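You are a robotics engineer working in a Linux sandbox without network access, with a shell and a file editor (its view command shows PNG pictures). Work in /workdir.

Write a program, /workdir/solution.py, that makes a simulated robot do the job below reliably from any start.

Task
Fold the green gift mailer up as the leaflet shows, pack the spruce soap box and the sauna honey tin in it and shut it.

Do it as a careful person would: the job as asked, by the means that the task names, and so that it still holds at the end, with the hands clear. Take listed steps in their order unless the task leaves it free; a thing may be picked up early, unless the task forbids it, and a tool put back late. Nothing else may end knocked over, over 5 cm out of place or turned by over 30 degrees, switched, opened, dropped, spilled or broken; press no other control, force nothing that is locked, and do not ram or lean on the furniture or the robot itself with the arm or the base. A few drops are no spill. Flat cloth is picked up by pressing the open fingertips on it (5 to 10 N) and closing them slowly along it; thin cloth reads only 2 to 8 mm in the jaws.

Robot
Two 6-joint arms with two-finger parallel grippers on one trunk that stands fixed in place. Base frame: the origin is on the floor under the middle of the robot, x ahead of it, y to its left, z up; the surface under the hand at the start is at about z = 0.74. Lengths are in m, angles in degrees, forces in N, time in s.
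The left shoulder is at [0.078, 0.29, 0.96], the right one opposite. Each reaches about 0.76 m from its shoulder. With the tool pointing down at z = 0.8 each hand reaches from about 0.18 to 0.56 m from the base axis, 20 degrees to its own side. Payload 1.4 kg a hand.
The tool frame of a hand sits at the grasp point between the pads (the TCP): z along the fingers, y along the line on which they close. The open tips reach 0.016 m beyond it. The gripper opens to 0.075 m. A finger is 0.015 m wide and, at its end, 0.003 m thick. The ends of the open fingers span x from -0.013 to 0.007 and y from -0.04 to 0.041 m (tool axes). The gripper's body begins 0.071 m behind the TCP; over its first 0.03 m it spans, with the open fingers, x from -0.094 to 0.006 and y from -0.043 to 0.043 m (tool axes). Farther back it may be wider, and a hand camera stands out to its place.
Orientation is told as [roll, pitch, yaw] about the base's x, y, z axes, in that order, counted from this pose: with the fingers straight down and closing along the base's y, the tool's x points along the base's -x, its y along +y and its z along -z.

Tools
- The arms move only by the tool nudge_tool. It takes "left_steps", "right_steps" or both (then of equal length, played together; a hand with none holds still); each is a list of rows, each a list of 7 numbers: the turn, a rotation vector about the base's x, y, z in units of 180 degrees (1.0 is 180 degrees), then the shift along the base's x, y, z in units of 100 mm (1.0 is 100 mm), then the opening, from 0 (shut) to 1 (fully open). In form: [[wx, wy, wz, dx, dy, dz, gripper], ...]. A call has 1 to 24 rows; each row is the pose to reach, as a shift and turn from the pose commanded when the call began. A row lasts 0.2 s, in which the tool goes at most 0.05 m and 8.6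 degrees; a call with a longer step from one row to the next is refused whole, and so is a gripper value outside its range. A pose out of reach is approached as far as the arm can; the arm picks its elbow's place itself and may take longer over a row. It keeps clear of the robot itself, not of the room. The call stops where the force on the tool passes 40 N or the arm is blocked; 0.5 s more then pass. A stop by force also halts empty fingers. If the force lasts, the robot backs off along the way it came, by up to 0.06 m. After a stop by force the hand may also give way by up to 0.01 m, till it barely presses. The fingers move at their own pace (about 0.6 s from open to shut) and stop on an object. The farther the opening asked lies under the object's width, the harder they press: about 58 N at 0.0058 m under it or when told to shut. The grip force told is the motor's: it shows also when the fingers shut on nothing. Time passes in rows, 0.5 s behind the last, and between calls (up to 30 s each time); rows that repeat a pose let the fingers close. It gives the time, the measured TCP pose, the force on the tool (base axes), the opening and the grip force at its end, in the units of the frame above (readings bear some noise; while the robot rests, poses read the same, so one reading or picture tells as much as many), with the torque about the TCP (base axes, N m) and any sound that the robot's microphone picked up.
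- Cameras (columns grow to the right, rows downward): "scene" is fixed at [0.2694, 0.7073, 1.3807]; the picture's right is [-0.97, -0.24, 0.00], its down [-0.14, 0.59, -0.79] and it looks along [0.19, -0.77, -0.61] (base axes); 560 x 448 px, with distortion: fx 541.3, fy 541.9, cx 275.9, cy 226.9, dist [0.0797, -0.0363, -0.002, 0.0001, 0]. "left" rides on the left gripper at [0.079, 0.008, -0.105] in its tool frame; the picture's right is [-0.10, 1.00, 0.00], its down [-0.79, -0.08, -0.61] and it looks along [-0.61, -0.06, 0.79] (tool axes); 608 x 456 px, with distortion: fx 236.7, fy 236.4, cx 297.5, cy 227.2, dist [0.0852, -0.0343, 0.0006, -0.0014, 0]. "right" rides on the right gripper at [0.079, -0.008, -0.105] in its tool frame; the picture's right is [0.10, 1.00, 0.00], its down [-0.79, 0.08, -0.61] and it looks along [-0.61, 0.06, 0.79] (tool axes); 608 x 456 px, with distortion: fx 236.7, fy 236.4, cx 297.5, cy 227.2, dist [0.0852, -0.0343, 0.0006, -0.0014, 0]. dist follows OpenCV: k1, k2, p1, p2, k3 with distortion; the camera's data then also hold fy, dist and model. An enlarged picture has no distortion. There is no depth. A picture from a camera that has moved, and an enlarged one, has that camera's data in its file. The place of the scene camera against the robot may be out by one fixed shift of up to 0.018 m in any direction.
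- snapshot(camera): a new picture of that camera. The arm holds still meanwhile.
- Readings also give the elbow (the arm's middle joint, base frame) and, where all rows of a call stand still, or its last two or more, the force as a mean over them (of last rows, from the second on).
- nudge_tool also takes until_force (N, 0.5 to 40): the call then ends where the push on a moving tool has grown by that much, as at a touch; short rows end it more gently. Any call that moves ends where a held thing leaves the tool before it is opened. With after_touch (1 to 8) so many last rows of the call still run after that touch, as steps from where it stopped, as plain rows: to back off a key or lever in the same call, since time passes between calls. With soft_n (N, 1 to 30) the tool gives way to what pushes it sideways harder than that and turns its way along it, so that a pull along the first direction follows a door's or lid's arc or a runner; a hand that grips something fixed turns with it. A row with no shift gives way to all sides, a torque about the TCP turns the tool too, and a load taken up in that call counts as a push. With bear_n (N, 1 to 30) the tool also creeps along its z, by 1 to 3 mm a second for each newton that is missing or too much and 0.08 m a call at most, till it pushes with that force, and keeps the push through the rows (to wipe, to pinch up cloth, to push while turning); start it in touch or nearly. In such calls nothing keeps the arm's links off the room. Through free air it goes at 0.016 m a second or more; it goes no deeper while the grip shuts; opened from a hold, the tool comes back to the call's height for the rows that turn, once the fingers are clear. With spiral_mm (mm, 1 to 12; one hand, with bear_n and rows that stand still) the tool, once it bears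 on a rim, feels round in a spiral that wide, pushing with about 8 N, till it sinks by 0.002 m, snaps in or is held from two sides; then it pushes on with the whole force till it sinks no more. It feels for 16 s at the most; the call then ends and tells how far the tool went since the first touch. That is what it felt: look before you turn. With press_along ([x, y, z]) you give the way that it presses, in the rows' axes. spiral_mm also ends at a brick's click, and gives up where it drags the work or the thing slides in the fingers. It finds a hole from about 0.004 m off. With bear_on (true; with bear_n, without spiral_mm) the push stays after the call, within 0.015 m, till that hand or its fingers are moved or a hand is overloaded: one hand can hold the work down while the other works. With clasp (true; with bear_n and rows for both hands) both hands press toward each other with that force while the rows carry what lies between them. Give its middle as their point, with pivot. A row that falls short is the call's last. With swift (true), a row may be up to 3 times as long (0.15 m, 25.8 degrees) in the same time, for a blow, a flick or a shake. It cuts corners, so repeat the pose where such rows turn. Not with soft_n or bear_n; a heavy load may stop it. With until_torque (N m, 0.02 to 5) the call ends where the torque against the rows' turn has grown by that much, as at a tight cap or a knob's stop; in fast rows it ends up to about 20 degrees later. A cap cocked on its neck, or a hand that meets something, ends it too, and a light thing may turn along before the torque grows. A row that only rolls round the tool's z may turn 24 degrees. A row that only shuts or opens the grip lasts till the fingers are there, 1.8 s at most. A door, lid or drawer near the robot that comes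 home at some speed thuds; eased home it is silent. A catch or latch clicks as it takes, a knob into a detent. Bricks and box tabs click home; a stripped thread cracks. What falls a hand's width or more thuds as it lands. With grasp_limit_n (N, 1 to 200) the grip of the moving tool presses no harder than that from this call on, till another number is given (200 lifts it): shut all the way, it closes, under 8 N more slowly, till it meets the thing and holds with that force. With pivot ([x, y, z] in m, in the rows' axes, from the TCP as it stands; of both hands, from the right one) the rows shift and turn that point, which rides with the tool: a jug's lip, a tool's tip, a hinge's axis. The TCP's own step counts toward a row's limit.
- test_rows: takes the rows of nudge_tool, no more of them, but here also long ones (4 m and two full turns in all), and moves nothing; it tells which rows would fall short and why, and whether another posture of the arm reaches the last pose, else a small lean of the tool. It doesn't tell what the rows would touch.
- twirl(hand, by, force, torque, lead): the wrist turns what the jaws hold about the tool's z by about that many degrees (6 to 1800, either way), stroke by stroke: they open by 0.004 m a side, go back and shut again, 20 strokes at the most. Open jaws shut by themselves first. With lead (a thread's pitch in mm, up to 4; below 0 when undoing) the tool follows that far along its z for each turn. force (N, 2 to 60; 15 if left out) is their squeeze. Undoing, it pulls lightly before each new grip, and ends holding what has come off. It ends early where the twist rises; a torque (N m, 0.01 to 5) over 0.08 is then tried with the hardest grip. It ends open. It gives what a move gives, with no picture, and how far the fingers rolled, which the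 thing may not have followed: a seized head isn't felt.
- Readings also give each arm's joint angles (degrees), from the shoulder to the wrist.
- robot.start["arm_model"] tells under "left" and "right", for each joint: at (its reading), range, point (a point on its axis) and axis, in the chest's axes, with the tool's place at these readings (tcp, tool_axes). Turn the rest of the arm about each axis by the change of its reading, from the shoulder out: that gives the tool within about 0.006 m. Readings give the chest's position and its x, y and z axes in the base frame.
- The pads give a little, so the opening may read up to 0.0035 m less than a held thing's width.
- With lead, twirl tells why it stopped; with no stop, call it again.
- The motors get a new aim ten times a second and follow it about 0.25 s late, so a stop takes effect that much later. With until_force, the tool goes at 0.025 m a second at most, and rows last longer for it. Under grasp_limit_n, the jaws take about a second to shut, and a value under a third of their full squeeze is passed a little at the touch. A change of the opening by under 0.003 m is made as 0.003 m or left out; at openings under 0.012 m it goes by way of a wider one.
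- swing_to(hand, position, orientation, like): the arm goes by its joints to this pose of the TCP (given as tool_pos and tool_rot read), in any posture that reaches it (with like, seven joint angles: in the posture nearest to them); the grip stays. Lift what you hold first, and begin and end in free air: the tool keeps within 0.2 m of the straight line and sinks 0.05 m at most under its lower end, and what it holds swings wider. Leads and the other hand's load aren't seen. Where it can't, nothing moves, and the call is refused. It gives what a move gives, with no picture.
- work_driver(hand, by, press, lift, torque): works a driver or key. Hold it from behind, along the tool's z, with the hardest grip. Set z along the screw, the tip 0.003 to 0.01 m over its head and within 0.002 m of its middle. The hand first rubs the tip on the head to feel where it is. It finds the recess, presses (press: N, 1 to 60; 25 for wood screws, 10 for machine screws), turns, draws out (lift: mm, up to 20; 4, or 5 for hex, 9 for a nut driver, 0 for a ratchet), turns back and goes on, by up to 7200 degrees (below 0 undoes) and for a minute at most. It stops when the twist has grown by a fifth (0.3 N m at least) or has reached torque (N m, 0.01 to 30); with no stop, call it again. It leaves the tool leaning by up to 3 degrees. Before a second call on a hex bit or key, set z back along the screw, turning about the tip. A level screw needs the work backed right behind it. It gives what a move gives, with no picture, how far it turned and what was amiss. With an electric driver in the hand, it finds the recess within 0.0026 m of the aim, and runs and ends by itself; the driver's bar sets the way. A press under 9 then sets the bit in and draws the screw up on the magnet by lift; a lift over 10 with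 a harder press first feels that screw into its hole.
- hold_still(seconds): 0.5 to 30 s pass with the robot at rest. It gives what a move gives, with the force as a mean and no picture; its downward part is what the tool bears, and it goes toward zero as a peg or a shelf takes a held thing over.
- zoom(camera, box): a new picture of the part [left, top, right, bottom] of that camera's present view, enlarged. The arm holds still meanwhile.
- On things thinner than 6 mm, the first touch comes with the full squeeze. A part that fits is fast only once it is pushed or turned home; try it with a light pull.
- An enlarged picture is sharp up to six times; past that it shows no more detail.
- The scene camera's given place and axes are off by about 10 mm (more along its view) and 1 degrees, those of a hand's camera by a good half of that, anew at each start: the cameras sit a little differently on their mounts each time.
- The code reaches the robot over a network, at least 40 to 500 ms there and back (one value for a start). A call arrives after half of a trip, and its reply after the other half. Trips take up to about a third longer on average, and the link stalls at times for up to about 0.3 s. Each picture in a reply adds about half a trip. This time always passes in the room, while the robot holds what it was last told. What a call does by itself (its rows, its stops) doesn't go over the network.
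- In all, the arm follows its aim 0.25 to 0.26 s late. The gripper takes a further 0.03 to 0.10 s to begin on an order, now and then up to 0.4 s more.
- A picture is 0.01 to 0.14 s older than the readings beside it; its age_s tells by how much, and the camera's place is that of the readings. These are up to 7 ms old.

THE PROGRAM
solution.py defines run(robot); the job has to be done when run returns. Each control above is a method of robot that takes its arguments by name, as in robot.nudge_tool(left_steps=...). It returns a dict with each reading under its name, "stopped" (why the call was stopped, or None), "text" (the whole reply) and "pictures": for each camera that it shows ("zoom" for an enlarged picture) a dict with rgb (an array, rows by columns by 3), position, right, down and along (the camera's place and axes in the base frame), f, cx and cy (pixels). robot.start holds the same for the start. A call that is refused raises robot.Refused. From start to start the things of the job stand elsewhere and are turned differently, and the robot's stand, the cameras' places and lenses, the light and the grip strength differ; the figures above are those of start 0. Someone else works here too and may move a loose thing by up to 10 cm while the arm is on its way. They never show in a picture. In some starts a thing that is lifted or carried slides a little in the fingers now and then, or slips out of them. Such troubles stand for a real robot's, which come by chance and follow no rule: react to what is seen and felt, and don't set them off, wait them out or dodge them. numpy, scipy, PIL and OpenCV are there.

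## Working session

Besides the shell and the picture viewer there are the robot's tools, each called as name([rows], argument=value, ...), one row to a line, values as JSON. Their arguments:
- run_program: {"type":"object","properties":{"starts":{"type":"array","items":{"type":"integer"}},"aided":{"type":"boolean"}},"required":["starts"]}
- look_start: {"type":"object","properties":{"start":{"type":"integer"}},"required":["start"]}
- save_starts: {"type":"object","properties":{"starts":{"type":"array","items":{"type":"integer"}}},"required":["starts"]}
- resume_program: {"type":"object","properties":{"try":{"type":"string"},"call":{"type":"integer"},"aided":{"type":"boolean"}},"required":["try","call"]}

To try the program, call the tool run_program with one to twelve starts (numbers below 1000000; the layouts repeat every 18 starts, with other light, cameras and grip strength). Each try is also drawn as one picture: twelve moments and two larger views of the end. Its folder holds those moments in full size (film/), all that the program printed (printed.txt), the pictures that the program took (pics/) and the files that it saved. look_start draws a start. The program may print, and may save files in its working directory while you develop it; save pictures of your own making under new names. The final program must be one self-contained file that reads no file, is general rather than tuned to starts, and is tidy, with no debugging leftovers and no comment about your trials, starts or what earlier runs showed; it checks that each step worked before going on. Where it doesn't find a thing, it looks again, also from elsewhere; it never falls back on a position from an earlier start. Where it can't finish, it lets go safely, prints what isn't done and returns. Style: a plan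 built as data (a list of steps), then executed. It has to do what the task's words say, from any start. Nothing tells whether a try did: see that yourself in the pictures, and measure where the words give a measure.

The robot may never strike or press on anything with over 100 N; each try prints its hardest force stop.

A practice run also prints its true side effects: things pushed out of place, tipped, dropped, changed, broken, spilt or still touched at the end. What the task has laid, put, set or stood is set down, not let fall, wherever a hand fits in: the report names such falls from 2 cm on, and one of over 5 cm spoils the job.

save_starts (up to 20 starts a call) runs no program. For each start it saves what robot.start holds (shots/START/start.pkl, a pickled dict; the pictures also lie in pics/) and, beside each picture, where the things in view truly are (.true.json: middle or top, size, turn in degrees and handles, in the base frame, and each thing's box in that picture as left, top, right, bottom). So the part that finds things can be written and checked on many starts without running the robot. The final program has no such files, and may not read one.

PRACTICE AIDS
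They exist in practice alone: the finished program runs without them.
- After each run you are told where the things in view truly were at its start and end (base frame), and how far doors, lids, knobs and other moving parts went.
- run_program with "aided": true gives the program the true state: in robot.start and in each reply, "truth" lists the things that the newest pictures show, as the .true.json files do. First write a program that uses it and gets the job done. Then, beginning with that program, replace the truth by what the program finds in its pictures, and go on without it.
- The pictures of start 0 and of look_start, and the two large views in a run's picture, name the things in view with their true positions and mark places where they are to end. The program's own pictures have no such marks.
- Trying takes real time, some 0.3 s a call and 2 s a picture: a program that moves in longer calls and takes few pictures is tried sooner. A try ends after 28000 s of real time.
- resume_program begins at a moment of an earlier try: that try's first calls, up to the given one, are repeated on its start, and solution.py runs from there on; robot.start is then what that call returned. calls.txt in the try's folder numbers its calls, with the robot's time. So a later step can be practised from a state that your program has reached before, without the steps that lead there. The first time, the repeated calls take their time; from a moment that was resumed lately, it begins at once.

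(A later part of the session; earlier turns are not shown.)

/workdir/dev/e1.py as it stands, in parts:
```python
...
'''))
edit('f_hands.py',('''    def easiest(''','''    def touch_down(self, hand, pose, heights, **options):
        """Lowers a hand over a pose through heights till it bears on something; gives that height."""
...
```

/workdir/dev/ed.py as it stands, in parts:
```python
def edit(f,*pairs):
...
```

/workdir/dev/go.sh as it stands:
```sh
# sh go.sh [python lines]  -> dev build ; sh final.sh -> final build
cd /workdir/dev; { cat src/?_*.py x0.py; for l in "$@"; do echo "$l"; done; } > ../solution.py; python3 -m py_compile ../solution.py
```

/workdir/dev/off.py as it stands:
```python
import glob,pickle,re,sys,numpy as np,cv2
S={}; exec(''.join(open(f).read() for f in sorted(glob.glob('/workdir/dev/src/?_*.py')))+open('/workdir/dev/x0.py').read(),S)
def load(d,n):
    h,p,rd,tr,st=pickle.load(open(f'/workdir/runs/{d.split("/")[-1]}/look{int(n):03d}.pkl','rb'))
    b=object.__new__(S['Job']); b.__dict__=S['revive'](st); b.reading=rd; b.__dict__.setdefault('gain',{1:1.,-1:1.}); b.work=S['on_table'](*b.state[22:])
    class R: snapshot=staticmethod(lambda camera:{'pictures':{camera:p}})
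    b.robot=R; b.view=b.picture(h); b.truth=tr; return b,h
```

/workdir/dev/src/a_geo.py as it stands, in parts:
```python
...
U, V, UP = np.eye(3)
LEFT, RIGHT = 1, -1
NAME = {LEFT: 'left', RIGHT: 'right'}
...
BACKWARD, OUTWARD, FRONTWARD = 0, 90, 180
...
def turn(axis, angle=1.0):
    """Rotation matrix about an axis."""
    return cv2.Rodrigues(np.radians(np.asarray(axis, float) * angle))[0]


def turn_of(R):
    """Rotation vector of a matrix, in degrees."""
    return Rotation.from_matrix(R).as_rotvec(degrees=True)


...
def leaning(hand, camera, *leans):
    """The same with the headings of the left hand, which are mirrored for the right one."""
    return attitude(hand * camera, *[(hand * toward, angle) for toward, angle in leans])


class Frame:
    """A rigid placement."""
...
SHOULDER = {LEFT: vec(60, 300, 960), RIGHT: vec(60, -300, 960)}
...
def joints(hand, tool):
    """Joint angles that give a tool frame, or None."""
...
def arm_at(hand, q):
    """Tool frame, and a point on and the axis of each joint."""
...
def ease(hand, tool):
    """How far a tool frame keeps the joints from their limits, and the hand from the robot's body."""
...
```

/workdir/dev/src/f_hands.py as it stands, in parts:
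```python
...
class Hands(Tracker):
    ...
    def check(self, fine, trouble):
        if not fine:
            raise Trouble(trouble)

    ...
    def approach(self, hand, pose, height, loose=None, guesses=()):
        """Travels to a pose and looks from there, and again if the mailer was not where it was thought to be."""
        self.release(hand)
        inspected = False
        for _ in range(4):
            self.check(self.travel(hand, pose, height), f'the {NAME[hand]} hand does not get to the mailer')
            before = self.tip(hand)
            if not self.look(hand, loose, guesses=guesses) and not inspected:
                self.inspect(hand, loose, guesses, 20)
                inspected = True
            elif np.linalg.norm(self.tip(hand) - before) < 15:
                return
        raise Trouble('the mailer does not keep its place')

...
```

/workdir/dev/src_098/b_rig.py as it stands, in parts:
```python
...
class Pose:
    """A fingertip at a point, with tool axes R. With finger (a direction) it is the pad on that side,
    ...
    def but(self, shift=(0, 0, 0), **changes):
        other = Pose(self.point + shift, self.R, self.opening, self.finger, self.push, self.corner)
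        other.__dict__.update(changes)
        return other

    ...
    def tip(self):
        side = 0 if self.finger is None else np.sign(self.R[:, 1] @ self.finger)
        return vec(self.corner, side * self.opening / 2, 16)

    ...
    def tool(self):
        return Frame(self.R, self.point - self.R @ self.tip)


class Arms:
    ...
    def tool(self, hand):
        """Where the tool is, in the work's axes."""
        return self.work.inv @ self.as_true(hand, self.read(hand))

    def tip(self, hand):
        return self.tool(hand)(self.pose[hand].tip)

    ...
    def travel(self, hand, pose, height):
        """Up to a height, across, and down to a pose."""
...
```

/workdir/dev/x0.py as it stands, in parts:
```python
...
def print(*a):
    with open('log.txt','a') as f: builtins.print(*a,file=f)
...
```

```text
truly, parts that move: green gift mailer left outer wall turns from 90 (shut) to 0 (open) degrees: -0 at the start, -0.1 to 90.5 on the way, 89.6 at the end; green gift mailer back wall turns from 90 (shut) to 0 (open) degrees: -0 at the start, -0 to 158.6 on the way, 91.1 at the end; green gift mailer left back ear turns from 90 (shut) to 0 (open) degrees: 0 at the start, -58 to 163.1 on the way, 89.5 at the end; green gift mailer left wall top turns from 90 (shut) to 0 (open) degrees: 0 at the start, -0.2 to 99.2 on the way, 92.9 at the end; green gift mailer front wall turns from 90 (shut) to 0 (open) degrees: 0 at the start, 0 to 158.2 on the way, 89.4 at the end; green gift mailer left front ear turns from 90 (shut) to 0 (open) degrees: -0 at the start, -55 to 168.1 on the way, 89.5 at the end; green gift mailer left inner wall turns from 90 (shut) to 0 (open) degrees: 0 at the start, 0 to 112.1 on the way, 86.4 at the end; green gift mailer left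 lid wing turns from 90 (shut) to 0 (open) degrees: 0 at the start, -0.7 to 172 on the way, 93.8 at the end
The mailer is folded, packed and shut.

start 61: the program ran to its end; ended at 555 s after 411 calls; force stops 0; side effects: none; picture: runs/100_start61/film.png
truly, at the start (base frame, m): green gift mailer middle [0.251, -0.126, 0.741], turned -80.0 degrees; spruce soap box middle [0.311, 0.267, 0.753], turned -80.0 degrees; green gift mailer inside top [0.255, -0.125, 0.743], turned -80.0 degrees; sauna honey tin middle [0.403, 0.278, 0.753], turned -90.0 degrees; green gift mailer back wall middle [0.334, -0.111, 0.741], turned to -0.0 degrees (shut 90.0, open 0.0); green gift mailer lid middle [0.416, -0.096, 0.741], turned to -0.0 degrees (shut 90.0, open 0.0); green gift mailer right back ear middle [0.352, -0.218, 0.741], turned to 0.0 degrees (shut 90.0, open 0.0); green gift mailer left back ear middle [0.314, -0.004, 0.741], turned to 0.0 degrees (shut 90.0, open 0.0); green gift mailer right outer wall middle [0.272, -0.243, 0.741], turned to -0.0 degrees (shut 90.0, open 0.0); green gift mailer left outer wall middle [0.23, -0.008, 0.741], turned to -0.0 degrees (shut 90.0, open 0.0); small order tray middle [0.356, 0.272, 0.745], turned -84.0 degrees; green gift mailer right lid wing middle [0.434, -0.194, 0.741], turned to 0.0 degrees (shut 90.0, open 0.0); green gift mailer front wall middle [0.168, -0.14, 0.741], turned to -0.0 degrees (shut 90.0, open 0.0); green gift mailer left lid wing middle [0.399, 0.002, 0.741], turned to 0.0 degrees (shut 90.0, open 0.0); green gift mailer right wall top middle [0.278, -0.276, 0.741], turned to 0.0 degrees (shut 90.0, open 0.0); green gift mailer left wall top middle [0.224, 0.025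, 0.741], turned to 0.0 degrees (shut 90.0, open 0.0)
truly, at the end (base frame, m): green gift mailer middle [0.396, -0.059, 0.741], turned -97.0 degrees; spruce soap box middle [0.403, -0.094, 0.752], turned -8.0 degrees; green gift mailer inside top [0.4, -0.059, 0.743], turned -97.0 degrees; sauna honey tin middle [0.4, -0.023, 0.752], turned -93.0 degrees; green gift mailer right wall top middle [0.385, -0.143, 0.803], turned to 89.9 degrees (shut 90.0, open 0.0); green gift mailer right outer wall middle [0.385, -0.147, 0.772], turned to 89.5 degrees (shut 90.0, open 0.0); green gift mailer right lid wing middle [0.388, -0.134, 0.778], turned to 93.6 degrees (shut 90.0, open 0.0); green gift mailer right inner wall middle [0.386, -0.139, 0.773], turned to 89.4 degrees (shut 90.0, open 0.0); green gift mailer lid middle [0.397, -0.059, 0.8], turned to 91.5 degrees (shut 90.0, open 0.0); green gift mailer left wall top middle [0.407, 0.026, 0.803], turned to 89.4 degrees (shut 90.0, open 0.0); green gift mailer left outer wall middle [0.407, 0.029, 0.772], turned to 89.5 degrees (shut 90.0, open 0.0); small order tray middle [0.356, 0.272, 0.745], turned -84.0 degrees; green gift mailer tuck flap middle [0.345, -0.052, 0.771], turned to 88.1 degrees (shut 90.0, open 0.0); green gift mailer front wall middle [0.342, -0.052, 0.772], turned to 89.4 degrees (shut 90.0, open 0.0); green gift mailer left inner wall middle [0.406, 0.022, 0.773], turned to 90.0 degrees (shut 90.0, open 0.0); green gift mailer left lid wing middle [0.407, 0.018, 0.778], turned to 89.7 degrees (shut 90.0, open 0.0)
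truly, parts that move: green gift mailer back wall turns from 90 (shut) to 0 (open) degrees: -0 at the start, -0 to 161.8 on the way, 91 at the end; green gift mailer lid turns from 90 (shut) to 0 (open) degrees: -0 at the start, -10.5 to 91.5 on the way, 91.5 at the end; green gift mailer right back ear turns from 90 (shut) to 0 (open) degrees: 0 at the start, -69.4 to 168.7 on the way, 89.5 at the end; green gift mailer left back ear turns from 90 (shut) to 0 (open) degrees: 0 at the start, -69.4 to 164.3 on the way, 89.5 at the end; green gift mailer right outer wall turns from 90 (shut) to 0 (open) degrees: -0 at the start, -0 to 90.5 on the way, 89.5 at the end; green gift mailer left outer wall turns from 90 (shut) to 0 (open) degrees: -0 at the start, -0.1 to 90.5 on the way, 89.5 at the end; green gift mailer right lid wing turns from 90 (shut) to 0 (open) degrees: 0 at the start, 0 to 172 on the way, 93.6 at the end; green gift mailer front wall turns from 90 (shut) to 0 (open) degrees: -0 at the start, -0 to 160.2 on the way, 89.4 at the end
The mailer is folded, packed and shut.

start 62: the program ran to its end; ended at 86 s after 64 calls; force stops 0; side effects: none; picture: runs/100_start62/film.png
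truly, at the start (base frame, m): green gift mailer middle [0.216, -0.218, 0.741], turned -102.0 degrees; spruce soap box middle [0.29, 0.154, 0.753], turned -40.0 degrees; green gift mailer inside top [0.22, -0.219, 0.743], turned -102.0 degrees; sauna honey tin middle [0.355, 0.221, 0.753], turned -50.0 degrees; small order tray middle [0.321, 0.186, 0.745], turned -44.0 degrees; green gift mailer left inner wall middle [0.255, -0.036, 0.741], turned to 0.0 degrees (shut 90.0, open 0.0); green gift mailer left wall top middle [0.248, -0.069, 0.741], turned to 0.0 degrees (shut 90.0, open 0.0); green gift mailer left back ear middle [0.32, -0.129, 0.741], turned to 0.0 degrees (shut 90.0, open 0.0); green gift mailer back wall middle [0.299, -0.236, 0.741], turned to -0.0 degrees (shut 90.0, open 0.0); green gift mailer left outer wall middle [0.241, -0.102, 0.741], turned to -0.0 degrees (shut 90.0, open 0.0); green gift mailer left lid wing middle [0.401, -0.156, 0.741], turned to 0.0 degrees (shut 90.0, open 0.0); green gift mailer lid middle [0.38, -0.254, 0.741], turned to -0.0 degrees (shut 90.0, open 0.0); green gift mailer left front ear middle [0.158, -0.094, 0.741], turned to -0.0 degrees (shut 90.0, open 0.0); green gift mailer front wall middle [0.134, -0.2, 0.741], turned to 0.0 degrees (shut 90.0, open 0.0); green gift mailer right back ear middle [0.274, -0.342, 0.741], turned to 0.0 degrees (shut 90.0, open 0.0); green gift mailer right outer wall middle [0.191, -0.334, 0.741], turned to -0.0 degrees (shut 90.0, open 0.0)
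truly, at the end (base frame, m): green gift mailer middle [0.216, -0.218, 0.742], turned -102.0 degrees; spruce soap box middle [0.29, 0.154, 0.753], turned -40.0 degrees; green gift mailer inside top [0.22, -0.219, 0.743], turned -102.0 degrees; sauna honey tin middle [0.355, 0.221, 0.753], turned -50.0 degrees; green gift mailer right inner wall middle [0.176, -0.4, 0.742], turned to -0.0 degrees (shut 90.0, open 0.0); green gift mailer left inner wall middle [0.255, -0.036, 0.742], turned to -0.0 degrees (shut 90.0, open 0.0); green gift mailer right wall top middle [0.183, -0.367, 0.742], turned to -0.0 degrees (shut 90.0, open 0.0); green gift mailer left wall top middle [0.248, -0.069, 0.742], turned to 0.2 degrees (shut 90.0, open 0.0); green gift mailer right outer wall middle [0.191, -0.334, 0.742], turned to 0.0 degrees (shut 90.0, open 0.0); green gift mailer left outer wall middle [0.241, -0.102, 0.742], turned to -0.0 degrees (shut 90.0, open 0.0); green gift mailer right back ear middle [0.274, -0.342, 0.742], turned to 0.0 degrees (shut 90.0, open 0.0); green gift mailer left front ear middle [0.158, -0.094, 0.742], turned to -0.0 degrees (shut 90.0, open 0.0); green gift mailer right front ear middle [0.112, -0.306, 0.742], turned to -0.0 degrees (shut 90.0, open 0.0); green gift mailer left back ear middle [0.32, -0.129, 0.742], turned to 0.0 degrees (shut 90.0, open 0.0); small order tray middle [0.321, 0.186, 0.745], turned -44.0 degrees; green gift mailer right lid wing middle [0.359, -0.351, 0.742], turned to -0.0 degrees (shut 90.0, open 0.0)
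truly, parts that move: green gift mailer left inner wall turns from 90 (shut) to 0 (open) degrees: 0 at the start, 0 to 0 on the way, -0 at the end; green gift mailer left wall top turns from 90 (shut) to 0 (open) degrees: 0 at the start, 0 to 0.2 on the way, 0.2 at the end; green gift mailer left back ear turns from 90 (shut) to 0 (open) degrees: 0 at the start, 0 to 0 on the way, 0 at the end; green gift mailer back wall turns from 90 (shut) to 0 (open) degrees: -0 at the start, -0 to -0 on the way, 0 at the end; green gift mailer left outer wall turns from 90 (shut) to 0 (open) degrees: -0 at the start, -0 to -0 on the way, -0 at the end; green gift mailer left lid wing turns from 90 (shut) to 0 (open) degrees: 0 at the start, 0 to 0 on the way, 0 at the end; green gift mailer lid turns from 90 (shut) to 0 (open) degrees: -0 at the start, -0 to -0 on the way, -0 at the end; green gift mailer left front ear turns from 90 (shut) to 0 (open) degrees: -0 at the start, -0 to -0 on the way, -0 at the end
Trouble in the step "slide the blank there": the right hand does not get to the mailer.
Trouble in the step "slide the blank there": the right hand does not get to the mailer.
Trouble in the step "slide the blank there": the right hand does not get to the mailer.
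Trouble in the step "slide the blank there": the right hand does not get to the mailer.
Trouble in the step "slide the blank there": the right hand does not get to the mailer.
Trouble in the step "slide the blank there": the right hand does not get to the mailer.
Not done: slide the blank there; raise the front wall; fold the back wall up; fold the front wall up; choose a place for folding the ears; turn the right back ear in; turn the right front ear in; turn the left back ear in; turn the left front ear in; set the back wall square; choose a place for rolling the left side; roll the left side over its ears; choose a place for packing; roll the right side over its ears; pack the spruce soap box; pack the sauna honey tin; choose a place for shutting the lid; fold the right wing of the lid; fold the left wing of the lid; fold the tuck flap; shut the lid.
```

```bash
cd /workdir/dev; cp -r src src_100; cp ../solution.py final_100.py; ls ../runs/100_start62; sed -n 14,26p ../runs/100_start62/calls.txt | cut -c1-260; sh go.sh "LAST=3" "TRIES=2"
```

```text
calls.txt
film
film.png
pics
printed.txt
solution.py
14 19.6 s nudge_tool
15 20.7 s nudge_tool
16 22.2 s nudge_tool
17 23.5 s nudge_tool
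18 24.6 s nudge_tool
19 26.2 s nudge_tool
20 26.6 s snapshot
21 28.5 s nudge_tool
22 29.5 s nudge_tool
23 31.0 s nudge_tool
24 32.1 s nudge_tool
25 33.6 s nudge_tool
26 35.0 s nudge_tool
```

run_program(starts=[62], aided=true)

```text
start 62: the program ran to its end; ended at 38 s after 31 calls; force stops 0; side effects: none; picture: runs/101_start62/film.png
truly, at the start (base frame, m): green gift mailer middle [0.216, -0.218, 0.741], turned -102.0 degrees; spruce soap box middle [0.29, 0.154, 0.753], turned -40.0 degrees; green gift mailer inside top [0.22, -0.219, 0.743], turned -102.0 degrees; sauna honey tin middle [0.355, 0.221, 0.753], turned -50.0 degrees; small order tray middle [0.321, 0.186, 0.745], turned -44.0 degrees; green gift mailer left inner wall middle [0.255, -0.036, 0.741], turned to 0.0 degrees (shut 90.0, open 0.0); green gift mailer left wall top middle [0.248, -0.069, 0.741], turned to 0.0 degrees (shut 90.0, open 0.0); green gift mailer left back ear middle [0.32, -0.129, 0.741], turned to 0.0 degrees (shut 90.0, open 0.0); green gift mailer back wall middle [0.299, -0.236, 0.741], turned to -0.0 degrees (shut 90.0, open 0.0); green gift mailer left outer wall middle [0.241, -0.102, 0.741], turned to -0.0 degrees (shut 90.0, open 0.0); green gift mailer left lid wing middle [0.401, -0.156, 0.741], turned to 0.0 degrees (shut 90.0, open 0.0); green gift mailer lid middle [0.38, -0.254, 0.741], turned to -0.0 degrees (shut 90.0, open 0.0); green gift mailer left front ear middle [0.158, -0.094, 0.741], turned to -0.0 degrees (shut 90.0, open 0.0); green gift mailer front wall middle [0.134, -0.2, 0.741], turned to 0.0 degrees (shut 90.0, open 0.0); green gift mailer right back ear middle [0.274, -0.342, 0.741], turned to 0.0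 degrees (shut 90.0, open 0.0); green gift mailer right outer wall middle [0.191, -0.334, 0.741], turned to -0.0 degrees (shut 90.0, open 0.0)
truly, at the end (base frame, m): green gift mailer middle [0.216, -0.218, 0.742], turned -102.0 degrees; spruce soap box middle [0.29, 0.154, 0.753], turned -40.0 degrees; green gift mailer inside top [0.22, -0.219, 0.743], turned -102.0 degrees; green gift mailer left wall top middle [0.248, -0.069, 0.742], turned to 0.2 degrees (shut 90.0, open 0.0); green gift mailer left outer wall middle [0.241, -0.102, 0.742], turned to -0.0 degrees (shut 90.0, open 0.0); green gift mailer left inner wall middle [0.255, -0.036, 0.742], turned to -0.0 degrees (shut 90.0, open 0.0); green gift mailer left back ear middle [0.32, -0.129, 0.742], turned to 0.0 degrees (shut 90.0, open 0.0); green gift mailer right wall top middle [0.183, -0.367, 0.742], turned to -0.0 degrees (shut 90.0, open 0.0); green gift mailer right inner wall middle [0.176, -0.4, 0.742], turned to -0.0 degrees (shut 90.0, open 0.0); green gift mailer left front ear middle [0.158, -0.094, 0.742], turned to -0.0 degrees (shut 90.0, open 0.0); green gift mailer right outer wall middle [0.191, -0.334, 0.742], turned to -0.0 degrees (shut 90.0, open 0.0); green gift mailer left lid wing middle [0.401, -0.156, 0.742], turned to 0.0 degrees (shut 90.0, open 0.0); green gift mailer right back ear middle [0.274, -0.342, 0.742], turned to -0.0 degrees (shut 90.0, open 0.0); green gift mailer back wall middle [0.299, -0.236, 0.742], turned to 0.0 degrees (shut 90.0, open 0.0); green gift mailer right front ear middle [0.112, -0.307, 0.742], turned to -0.0 degrees (shut 90.0, open 0.0); green gift mailer front wall middle [0.134, -0.2, 0.742], turned to -0.0 degrees (shut 90.0, open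 0.0)
truly, parts that move: green gift mailer left inner wall turns from 90 (shut) to 0 (open) degrees: 0 at the start, 0 to 0 on the way, -0 at the end; green gift mailer left wall top turns from 90 (shut) to 0 (open) degrees: 0 at the start, 0 to 0.2 on the way, 0.2 at the end; green gift mailer left back ear turns from 90 (shut) to 0 (open) degrees: 0 at the start, 0 to 0 on the way, 0 at the end; green gift mailer back wall turns from 90 (shut) to 0 (open) degrees: -0 at the start, -0 to -0 on the way, 0 at the end; green gift mailer left outer wall turns from 90 (shut) to 0 (open) degrees: -0 at the start, -0 to -0 on the way, -0 at the end; green gift mailer left lid wing turns from 90 (shut) to 0 (open) degrees: 0 at the start, 0 to 0 on the way, 0 at the end; green gift mailer lid turns from 90 (shut) to 0 (open) degrees: -0 at the start, -0 to -0 on the way, -0 at the end; green gift mailer left front ear turns from 90 (shut) to 0 (open) degrees: -0 at the start, -0 to -0 on the way, -0 at the end
```

```bash
cd /workdir/dev; sed -n 1,45p ../runs/101_start62/log.txt | cut -c1-220; sed -n 93,161p src/a_geo.py; for r in ../runs/09*_start{8,26,44}; do [ -f $r/log.txt ] && { echo $r; grep -m3 -E "^[0-9]+ (travel<approach|pin)\S* r" $r/log.txt; }; done
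```

```text
1  look r 0.92 d113,96,6 W209,-227,-12 | M(216,-218,0,-12,0) SOAP(290,154,12,-40,0) TIN(355,221,12,-50,0) TRAY(321,186,4,-44,0)
2  look l 0.96 d-10,-6,1 W207,-227,-13 |
3 survey l 53,482,159 e-1,0,-1 F4,0,0 g72/0.0 r 122,56,160 e-2,-1,0 F-1,0,1 g72/0.0 |
4  look r 1.03 d-1,-3,0 W210,-227,-13 |
5  look l 1.01 d-1,-1,-1 W210,-226,-13 |
6 survey l 65,308,161 e1,0,1 F-3,2,-1 g72/0.0 r 179,-65,160 e-1,1,0 F-3,1,-2 g72/0.0 |
7  look r 0.94 d-1,-6,1 W214,-225,-12 |
8  look l 1.00 d1,2,1 W213,-225,-12 |
== ckpt 0 call 8 t=7.4 find the mailer and the tray | 216,-218,0,-12,0
bench 376,-105,-22 tray 312,176,42
9 travel<park r -21,-179,136 e-1,1,1 F0,-1,1 g72/0.1 |
10 travel<approach l 29,138,32 e-2,2,0 F-1,1,1 g4/0.0 |
11  look l 0.90 d3,0,4 W211,-223,-12 |
13 pin<press_flap l 27,125,8 e-1,-1,1 F-1,1,2 g4/0.1 |
14 pin<press_flap l 27,127,4 e-1,1,-2 F-1,0,14 g4/0.1 |
   ! None ["row 3 (row 3: the arm would meet the robot's body; short by 0.027 m and 7.0 degrees)"]
15 travel<approach r 8,-169,122 e-81,-40,90 F-1,-1,2 g44/0.1 |
Trouble in the step "slide the blank there": the right hand does not get to the mailer.
17 release<let_go l 28,125,12 e0,-2,-2 F1,0,-2 g4/0.1 |
18 withdraw<release l 33,141,49 e0,-1,-1 F2,-2,-1 g4/0.1 |
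20 travel<park r -22,-182,135 e-2,-2,0 F1,0,-1 g70/0.0 |
21 travel<park r -21,-181,135 e-1,-1,0 F0,0,1 g70/0.0 |
22 travel<approach l 29,138,32 e-3,2,0 F0,0,1 g4/0.1 |
23  look l 0.90 d1,1,0 W209,-223,-12 |
25 pin<press_flap l 27,126,8 e-1,0,0 F-1,3,1 g4/0.1 |
26 pin<press_flap l 27,127,4 e-1,1,-2 F1,0,18 g4/0.1 |
   ! None ["row 3 (row 3: the arm would meet the robot's body; short by 0.02 m and 5.0 degrees)"]
27 travel<approach r 8,-162,121 e-81,-33,89 F-1,0,1 g44/0.1 |
Trouble in the step "slide the blank there": the right hand does not get to the mailer.
29 release<let_go l 27,125,12 e0,-2,-2 F0,-1,-2 g4/0.0 |
30 withdraw<release l 32,142,48 e0,0,-2 F1,-1,-2 g4/0.0 |
FAILED 2 slide the blank there
GIVE = SAG + np.degrees(1 / vec(280, 300, 250, 35, 13, 8))  # degrees per N m in all


def joints(hand, tool):
    """Joint angles that give a tool frame, or None."""
    x, _, z = tool.R.T
    w = tool.t - TOOL * z - TOOL_SIDE * x - SHOULDER[hand]
    swing = np.degrees(np.arctan2(w[1], w[0]))
    out, across = heading(swing), heading(swing + 90)
    pitch = np.degrees(np.arctan2(z @ out, z[2])) % 360
    r, h = np.hypot(w[0], w[1]) - 20 - WRIST * sin(pitch), w[2] - WRIST * cos(pitch)
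    c = (r * r + h * h - UPPER_ARM ** 2 - FOREARM ** 2) / (2 * UPPER_ARM * FOREARM)
    if abs(c) > 1:
        return None
    bend = np.degrees(np.arccos(c))
    q2 = np.degrees(np.arctan2(r, h) - np.arctan2(FOREARM * sin(bend), UPPER_ARM + FOREARM * c))
    x0 = out * cos(pitch) - UP * sin(pitch)
    roll = np.degrees(np.arctan2(x @ np.cross(z, x0), x @ x0))
    side = np.degrees(np.arcsin(np.clip(z @ across, -1, 1)))
    return vec(-hand * swing, q2, bend + ELBOW_ZERO, pitch - q2 - bend - ELBOW_ZERO, 90 + hand * side, -hand * roll)


def arm_at(hand, q):
    """Tool frame, and a point on and the axis of each joint."""
    out, across = heading(-hand * q[0]), heading(90 - hand * q[0])

    def way(a):
        return out * sin(a) + UP * cos(a)

    pitch, side = q[1] + q[2] + q[3], hand * (q[4] - 90)
    p2 = SHOULDER[hand] + 20 * out
    p3 = p2 + UPPER_ARM * way(q[1])
    p4 = p3 + FOREARM * way(q[1] + q[2] - ELBOW_ZERO)
    w = p4 + WRIST * way(pitch)
    z, x0 = way(pitch) * cos(side) + across * sin(side), way(pitch + 90)
    x = x0 * cos(q[5]) - hand * np.cross(z, x0) * sin(q[5])
    tool = Frame(np.column_stack([x, np.cross(z, x), z]), w + TOOL * z + TOOL_SIDE * x)
    points = np.array([SHOULDER[hand], p2, p3, p4, w, w])
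    return tool, points, np.array([-hand * UP, across, across, across, -hand * x0, -hand * z])


def ease(hand, tool):
    """How far a tool frame keeps the joints from their limits, and the hand from the robot's body."""
    q = joints(hand, tool)
    corners = tool([(x, y, z) for x, w, z in ((-94, 50, -85), (6, 60, -70), (102, 22, -116)) for y in (-w, w)])
    stand = np.linalg.norm(np.maximum(corners[:, ::2] - (134, 844), 0), axis=1).min() - 36
    shoulder = np.linalg.norm((corners - SHOULDER[hand])[:, :2], axis=1).min() - 45
    return -99.0 if q is None else min((q - JOINT_LOW).min(), (JOINT_HIGH - q).min(), min(stand, shoulder) / 1.5)


def within_reach(hand, tool, tip):
    """A tool frame, leant about its tip toward the shoulder where the wrist would not bend so far."""
    toward = np.cross(UP, unit((SHOULDER[hand] - tool.t) * (1, 1, 0)))
    for _ in range(30):
        q = joints(hand, tool)
        if q is not None and q[3] < JOINT_HIGH[3]:
            break
        R = turn(toward, 1) @ tool.R
        tool = Frame(R, tool(tip) - R @ tip)
    return tool


def loaded(hand, tool, at, force):
    """The command that makes the soft arm push with a force at a point while the tool stays where it is."""
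    q = joints(hand, tool)
    if q is None:
        return tool
    _, points, axes = arm_at(hand, q)
    return arm_at(hand, q + GIVE * (np.cross(axes, at - points) @ force) / 1000)[0]
../runs/091_start26
15 travel<approach r 83,-130,32 e-6,0,0 F1,1,1 g6/0.0 |
18 pin<press_flap r 83,-126,5 e-2,0,-1 F-1,0,2 g6/0.1 |
19 pin<press_flap r 85,-125,3 e0,1,-2 F0,0,9 g6/0.0 |
../runs/094_start26
15 travel<approach r 82,-130,33 e-7,-1,1 F-1,-1,2 g4/0.1 |
18 pin<press_flap r 84,-126,6 e-1,0,0 F0,-1,1 g4/0.0 |
19 pin<press_flap r 84,-125,3 e-1,1,-2 F-1,-1,10 g4/0.0 |
../runs/098_start44
15 travel<approach r 83,-130,33 e-6,-1,1 F0,0,2 g5/0.0 |
18 pin<press_flap r 84,-127,6 e-1,-1,0 F0,-1,2 g5/0.0 |
19 pin<press_flap r 84,-125,3 e-1,1,-2 F0,-1,8 g5/0.1 |
```

```bash
cd /workdir/dev; cat > tv.py <<'P'
from off import *
globals().update({k:S[k] for k in 'Pose leaning on_table ease joints arm_at Frame turn turn_of UP RIGHT OUTWARD SHOULDER'.split()})
f=open('../runs/101_start62/states.pkl','rb'); St={}
try:
    while 1: k,v=pickle.load(f); St[k]=S['revive'](v)
except EOFError: pass
W=St[15]['work']; a=St[9]['pose'][RIGHT]; c=St[15]['pose'][RIGHT]; b=c.but(UP*(78-c.point[2]))
A,B=W@a.tool,W@b.tool
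def parts(tool):
    corners = tool([(x, y, z) for x, w, z in ((-94, 50, -85), (6, 60, -70), (102, 22, -116)) for y in (-w, w)])
    stand = np.linalg.norm(np.maximum(corners[:, ::2] - (134, 844), 0), axis=1).min() - 36
    shoulder = np.linalg.norm((corners - SHOULDER[RIGHT])[:, :2], axis=1).min() - 45
    return round(stand),round(shoulder)
w=turn_of(B.R@A.R.T)
for k in np.linspace(0,1,7):
    T=Frame(turn(w,k)@A.R,A.t+k*(B.t-A.t)); J=arm_at(RIGHT,joints(RIGHT,A)*(1-k)+k*joints(RIGHT,B))[0]
    print(T.t.round(),joints(RIGHT,T).round(),round(ease(RIGHT,T)),parts(T),'| joint way',J.t.round(),round(ease(RIGHT,J)),parts(J))
for cam in (125,155):
    print(cam,[round(ease(RIGHT,W@Pose((u,-180,135),leaning(RIGHT,cam,(OUTWARD,20))).tool)) for u in(-20,20,60,-60)])
P
python3 tv.py; grep -h "would meet" ../runs/09*/log.txt ../runs/08[45]*/log.txt | wc -l; grep -A1 "would meet" ../runs/09[1458]*/log.txt | grep -v would | cut -c1-110 | head -20
```

```text
[ 154. -401.  890.] [-48. -15. 139.  69.  74. -94.] 19 (76, 52) | joint way [ 154. -401.  890.] 19 (76, 52)
[ 174. -395.  881.] [-40. -13. 139.  65.  75. -91.] 23 (76, 59) | joint way [ 172. -404.  882.] 22 (78, 66)
[ 194. -390.  871.] [-33. -11. 139.  61.  76. -89.] 27 (67, 70) | joint way [ 192. -404.  874.] 25 (70, 80)
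[ 214. -385.  862.] [-27.  -7. 138.  57.  78. -88.] 30 (61, 83) | joint way [ 212. -400.  864.] 26 (64, 93)
[ 233. -380.  853.] [-21.  -3. 137.  53.  79. -88.] 30 (59, 98) | joint way [ 233. -394.  855.] 26 (62, 106)
[ 253. -375.  843.] [-16.   1. 136.  50.  81. -89.] 29 (63, 114) | joint way [ 253. -383.  845.] 27 (65, 119)
[ 273. -370.  834.] [-12.   6. 134.  48.  83. -91.] 27 (72, 131) | joint way [ 273. -370.  834.] 27 (72, 131)
125 [19, 22, 24, 14]
155 [21, 24, 25, 16]
4
```

```bash
cd /workdir/dev; python3 - <<'P'
from ed import edit
edit('a_geo.py',("    corners = tool([(x, y, z) for x, w, z in ((-94, 50, -85), (6, 60, -70), (102, 22, -116)) for y in (-w, w)])\n","    corners = tool(HAND_CORNERS)\n"),
("\n\n\ndef joints(hand","""
HAND_CORNERS = [(x, y, z) for x, half, z in ((-94, 50, -85), (6, 60, -70), (102, 22, -116), (0, 38, 16))
                for y in (-half, half)]


def joints(hand"""))
edit('f_hands.py',("""            self.check(self.travel(hand, pose, height), f'the {NAME[hand]} hand does not get to the mailer')
""","""            self.check(self.travel(hand, pose, height) or self.travel(hand, pose, max(height, self.tip(hand)[2]) + 30),
                       f'the {NAME[hand]} hand does not get to the mailer')
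"""))
P
python3 tv.py | cut -c1-75; sh go.sh
```

```text
[ 154. -401.  890.] [-48. -15. 139.  69.  74. -94.] 2 (76, 52) | joint way 
[ 174. -395.  881.] [-40. -13. 139.  65.  75. -91.] -4 (76, 59) | joint way
[ 194. -390.  871.] [-33. -11. 139.  61.  76. -89.] -1 (67, 70) | joint way
[ 214. -385.  862.] [-27.  -7. 138.  57.  78. -88.] 7 (61, 83) | joint way 
[ 233. -380.  853.] [-21.  -3. 137.  53.  79. -88.] 19 (59, 98) | joint way
[ 253. -375.  843.] [-16.   1. 136.  50.  81. -89.] 29 (63, 114) | joint wa
[ 273. -370.  834.] [-12.   6. 134.  48.  83. -91.] 27 (72, 131) | joint wa
125 [2, 10, 24, -7]
155 [0, 21, 25, -11]
```

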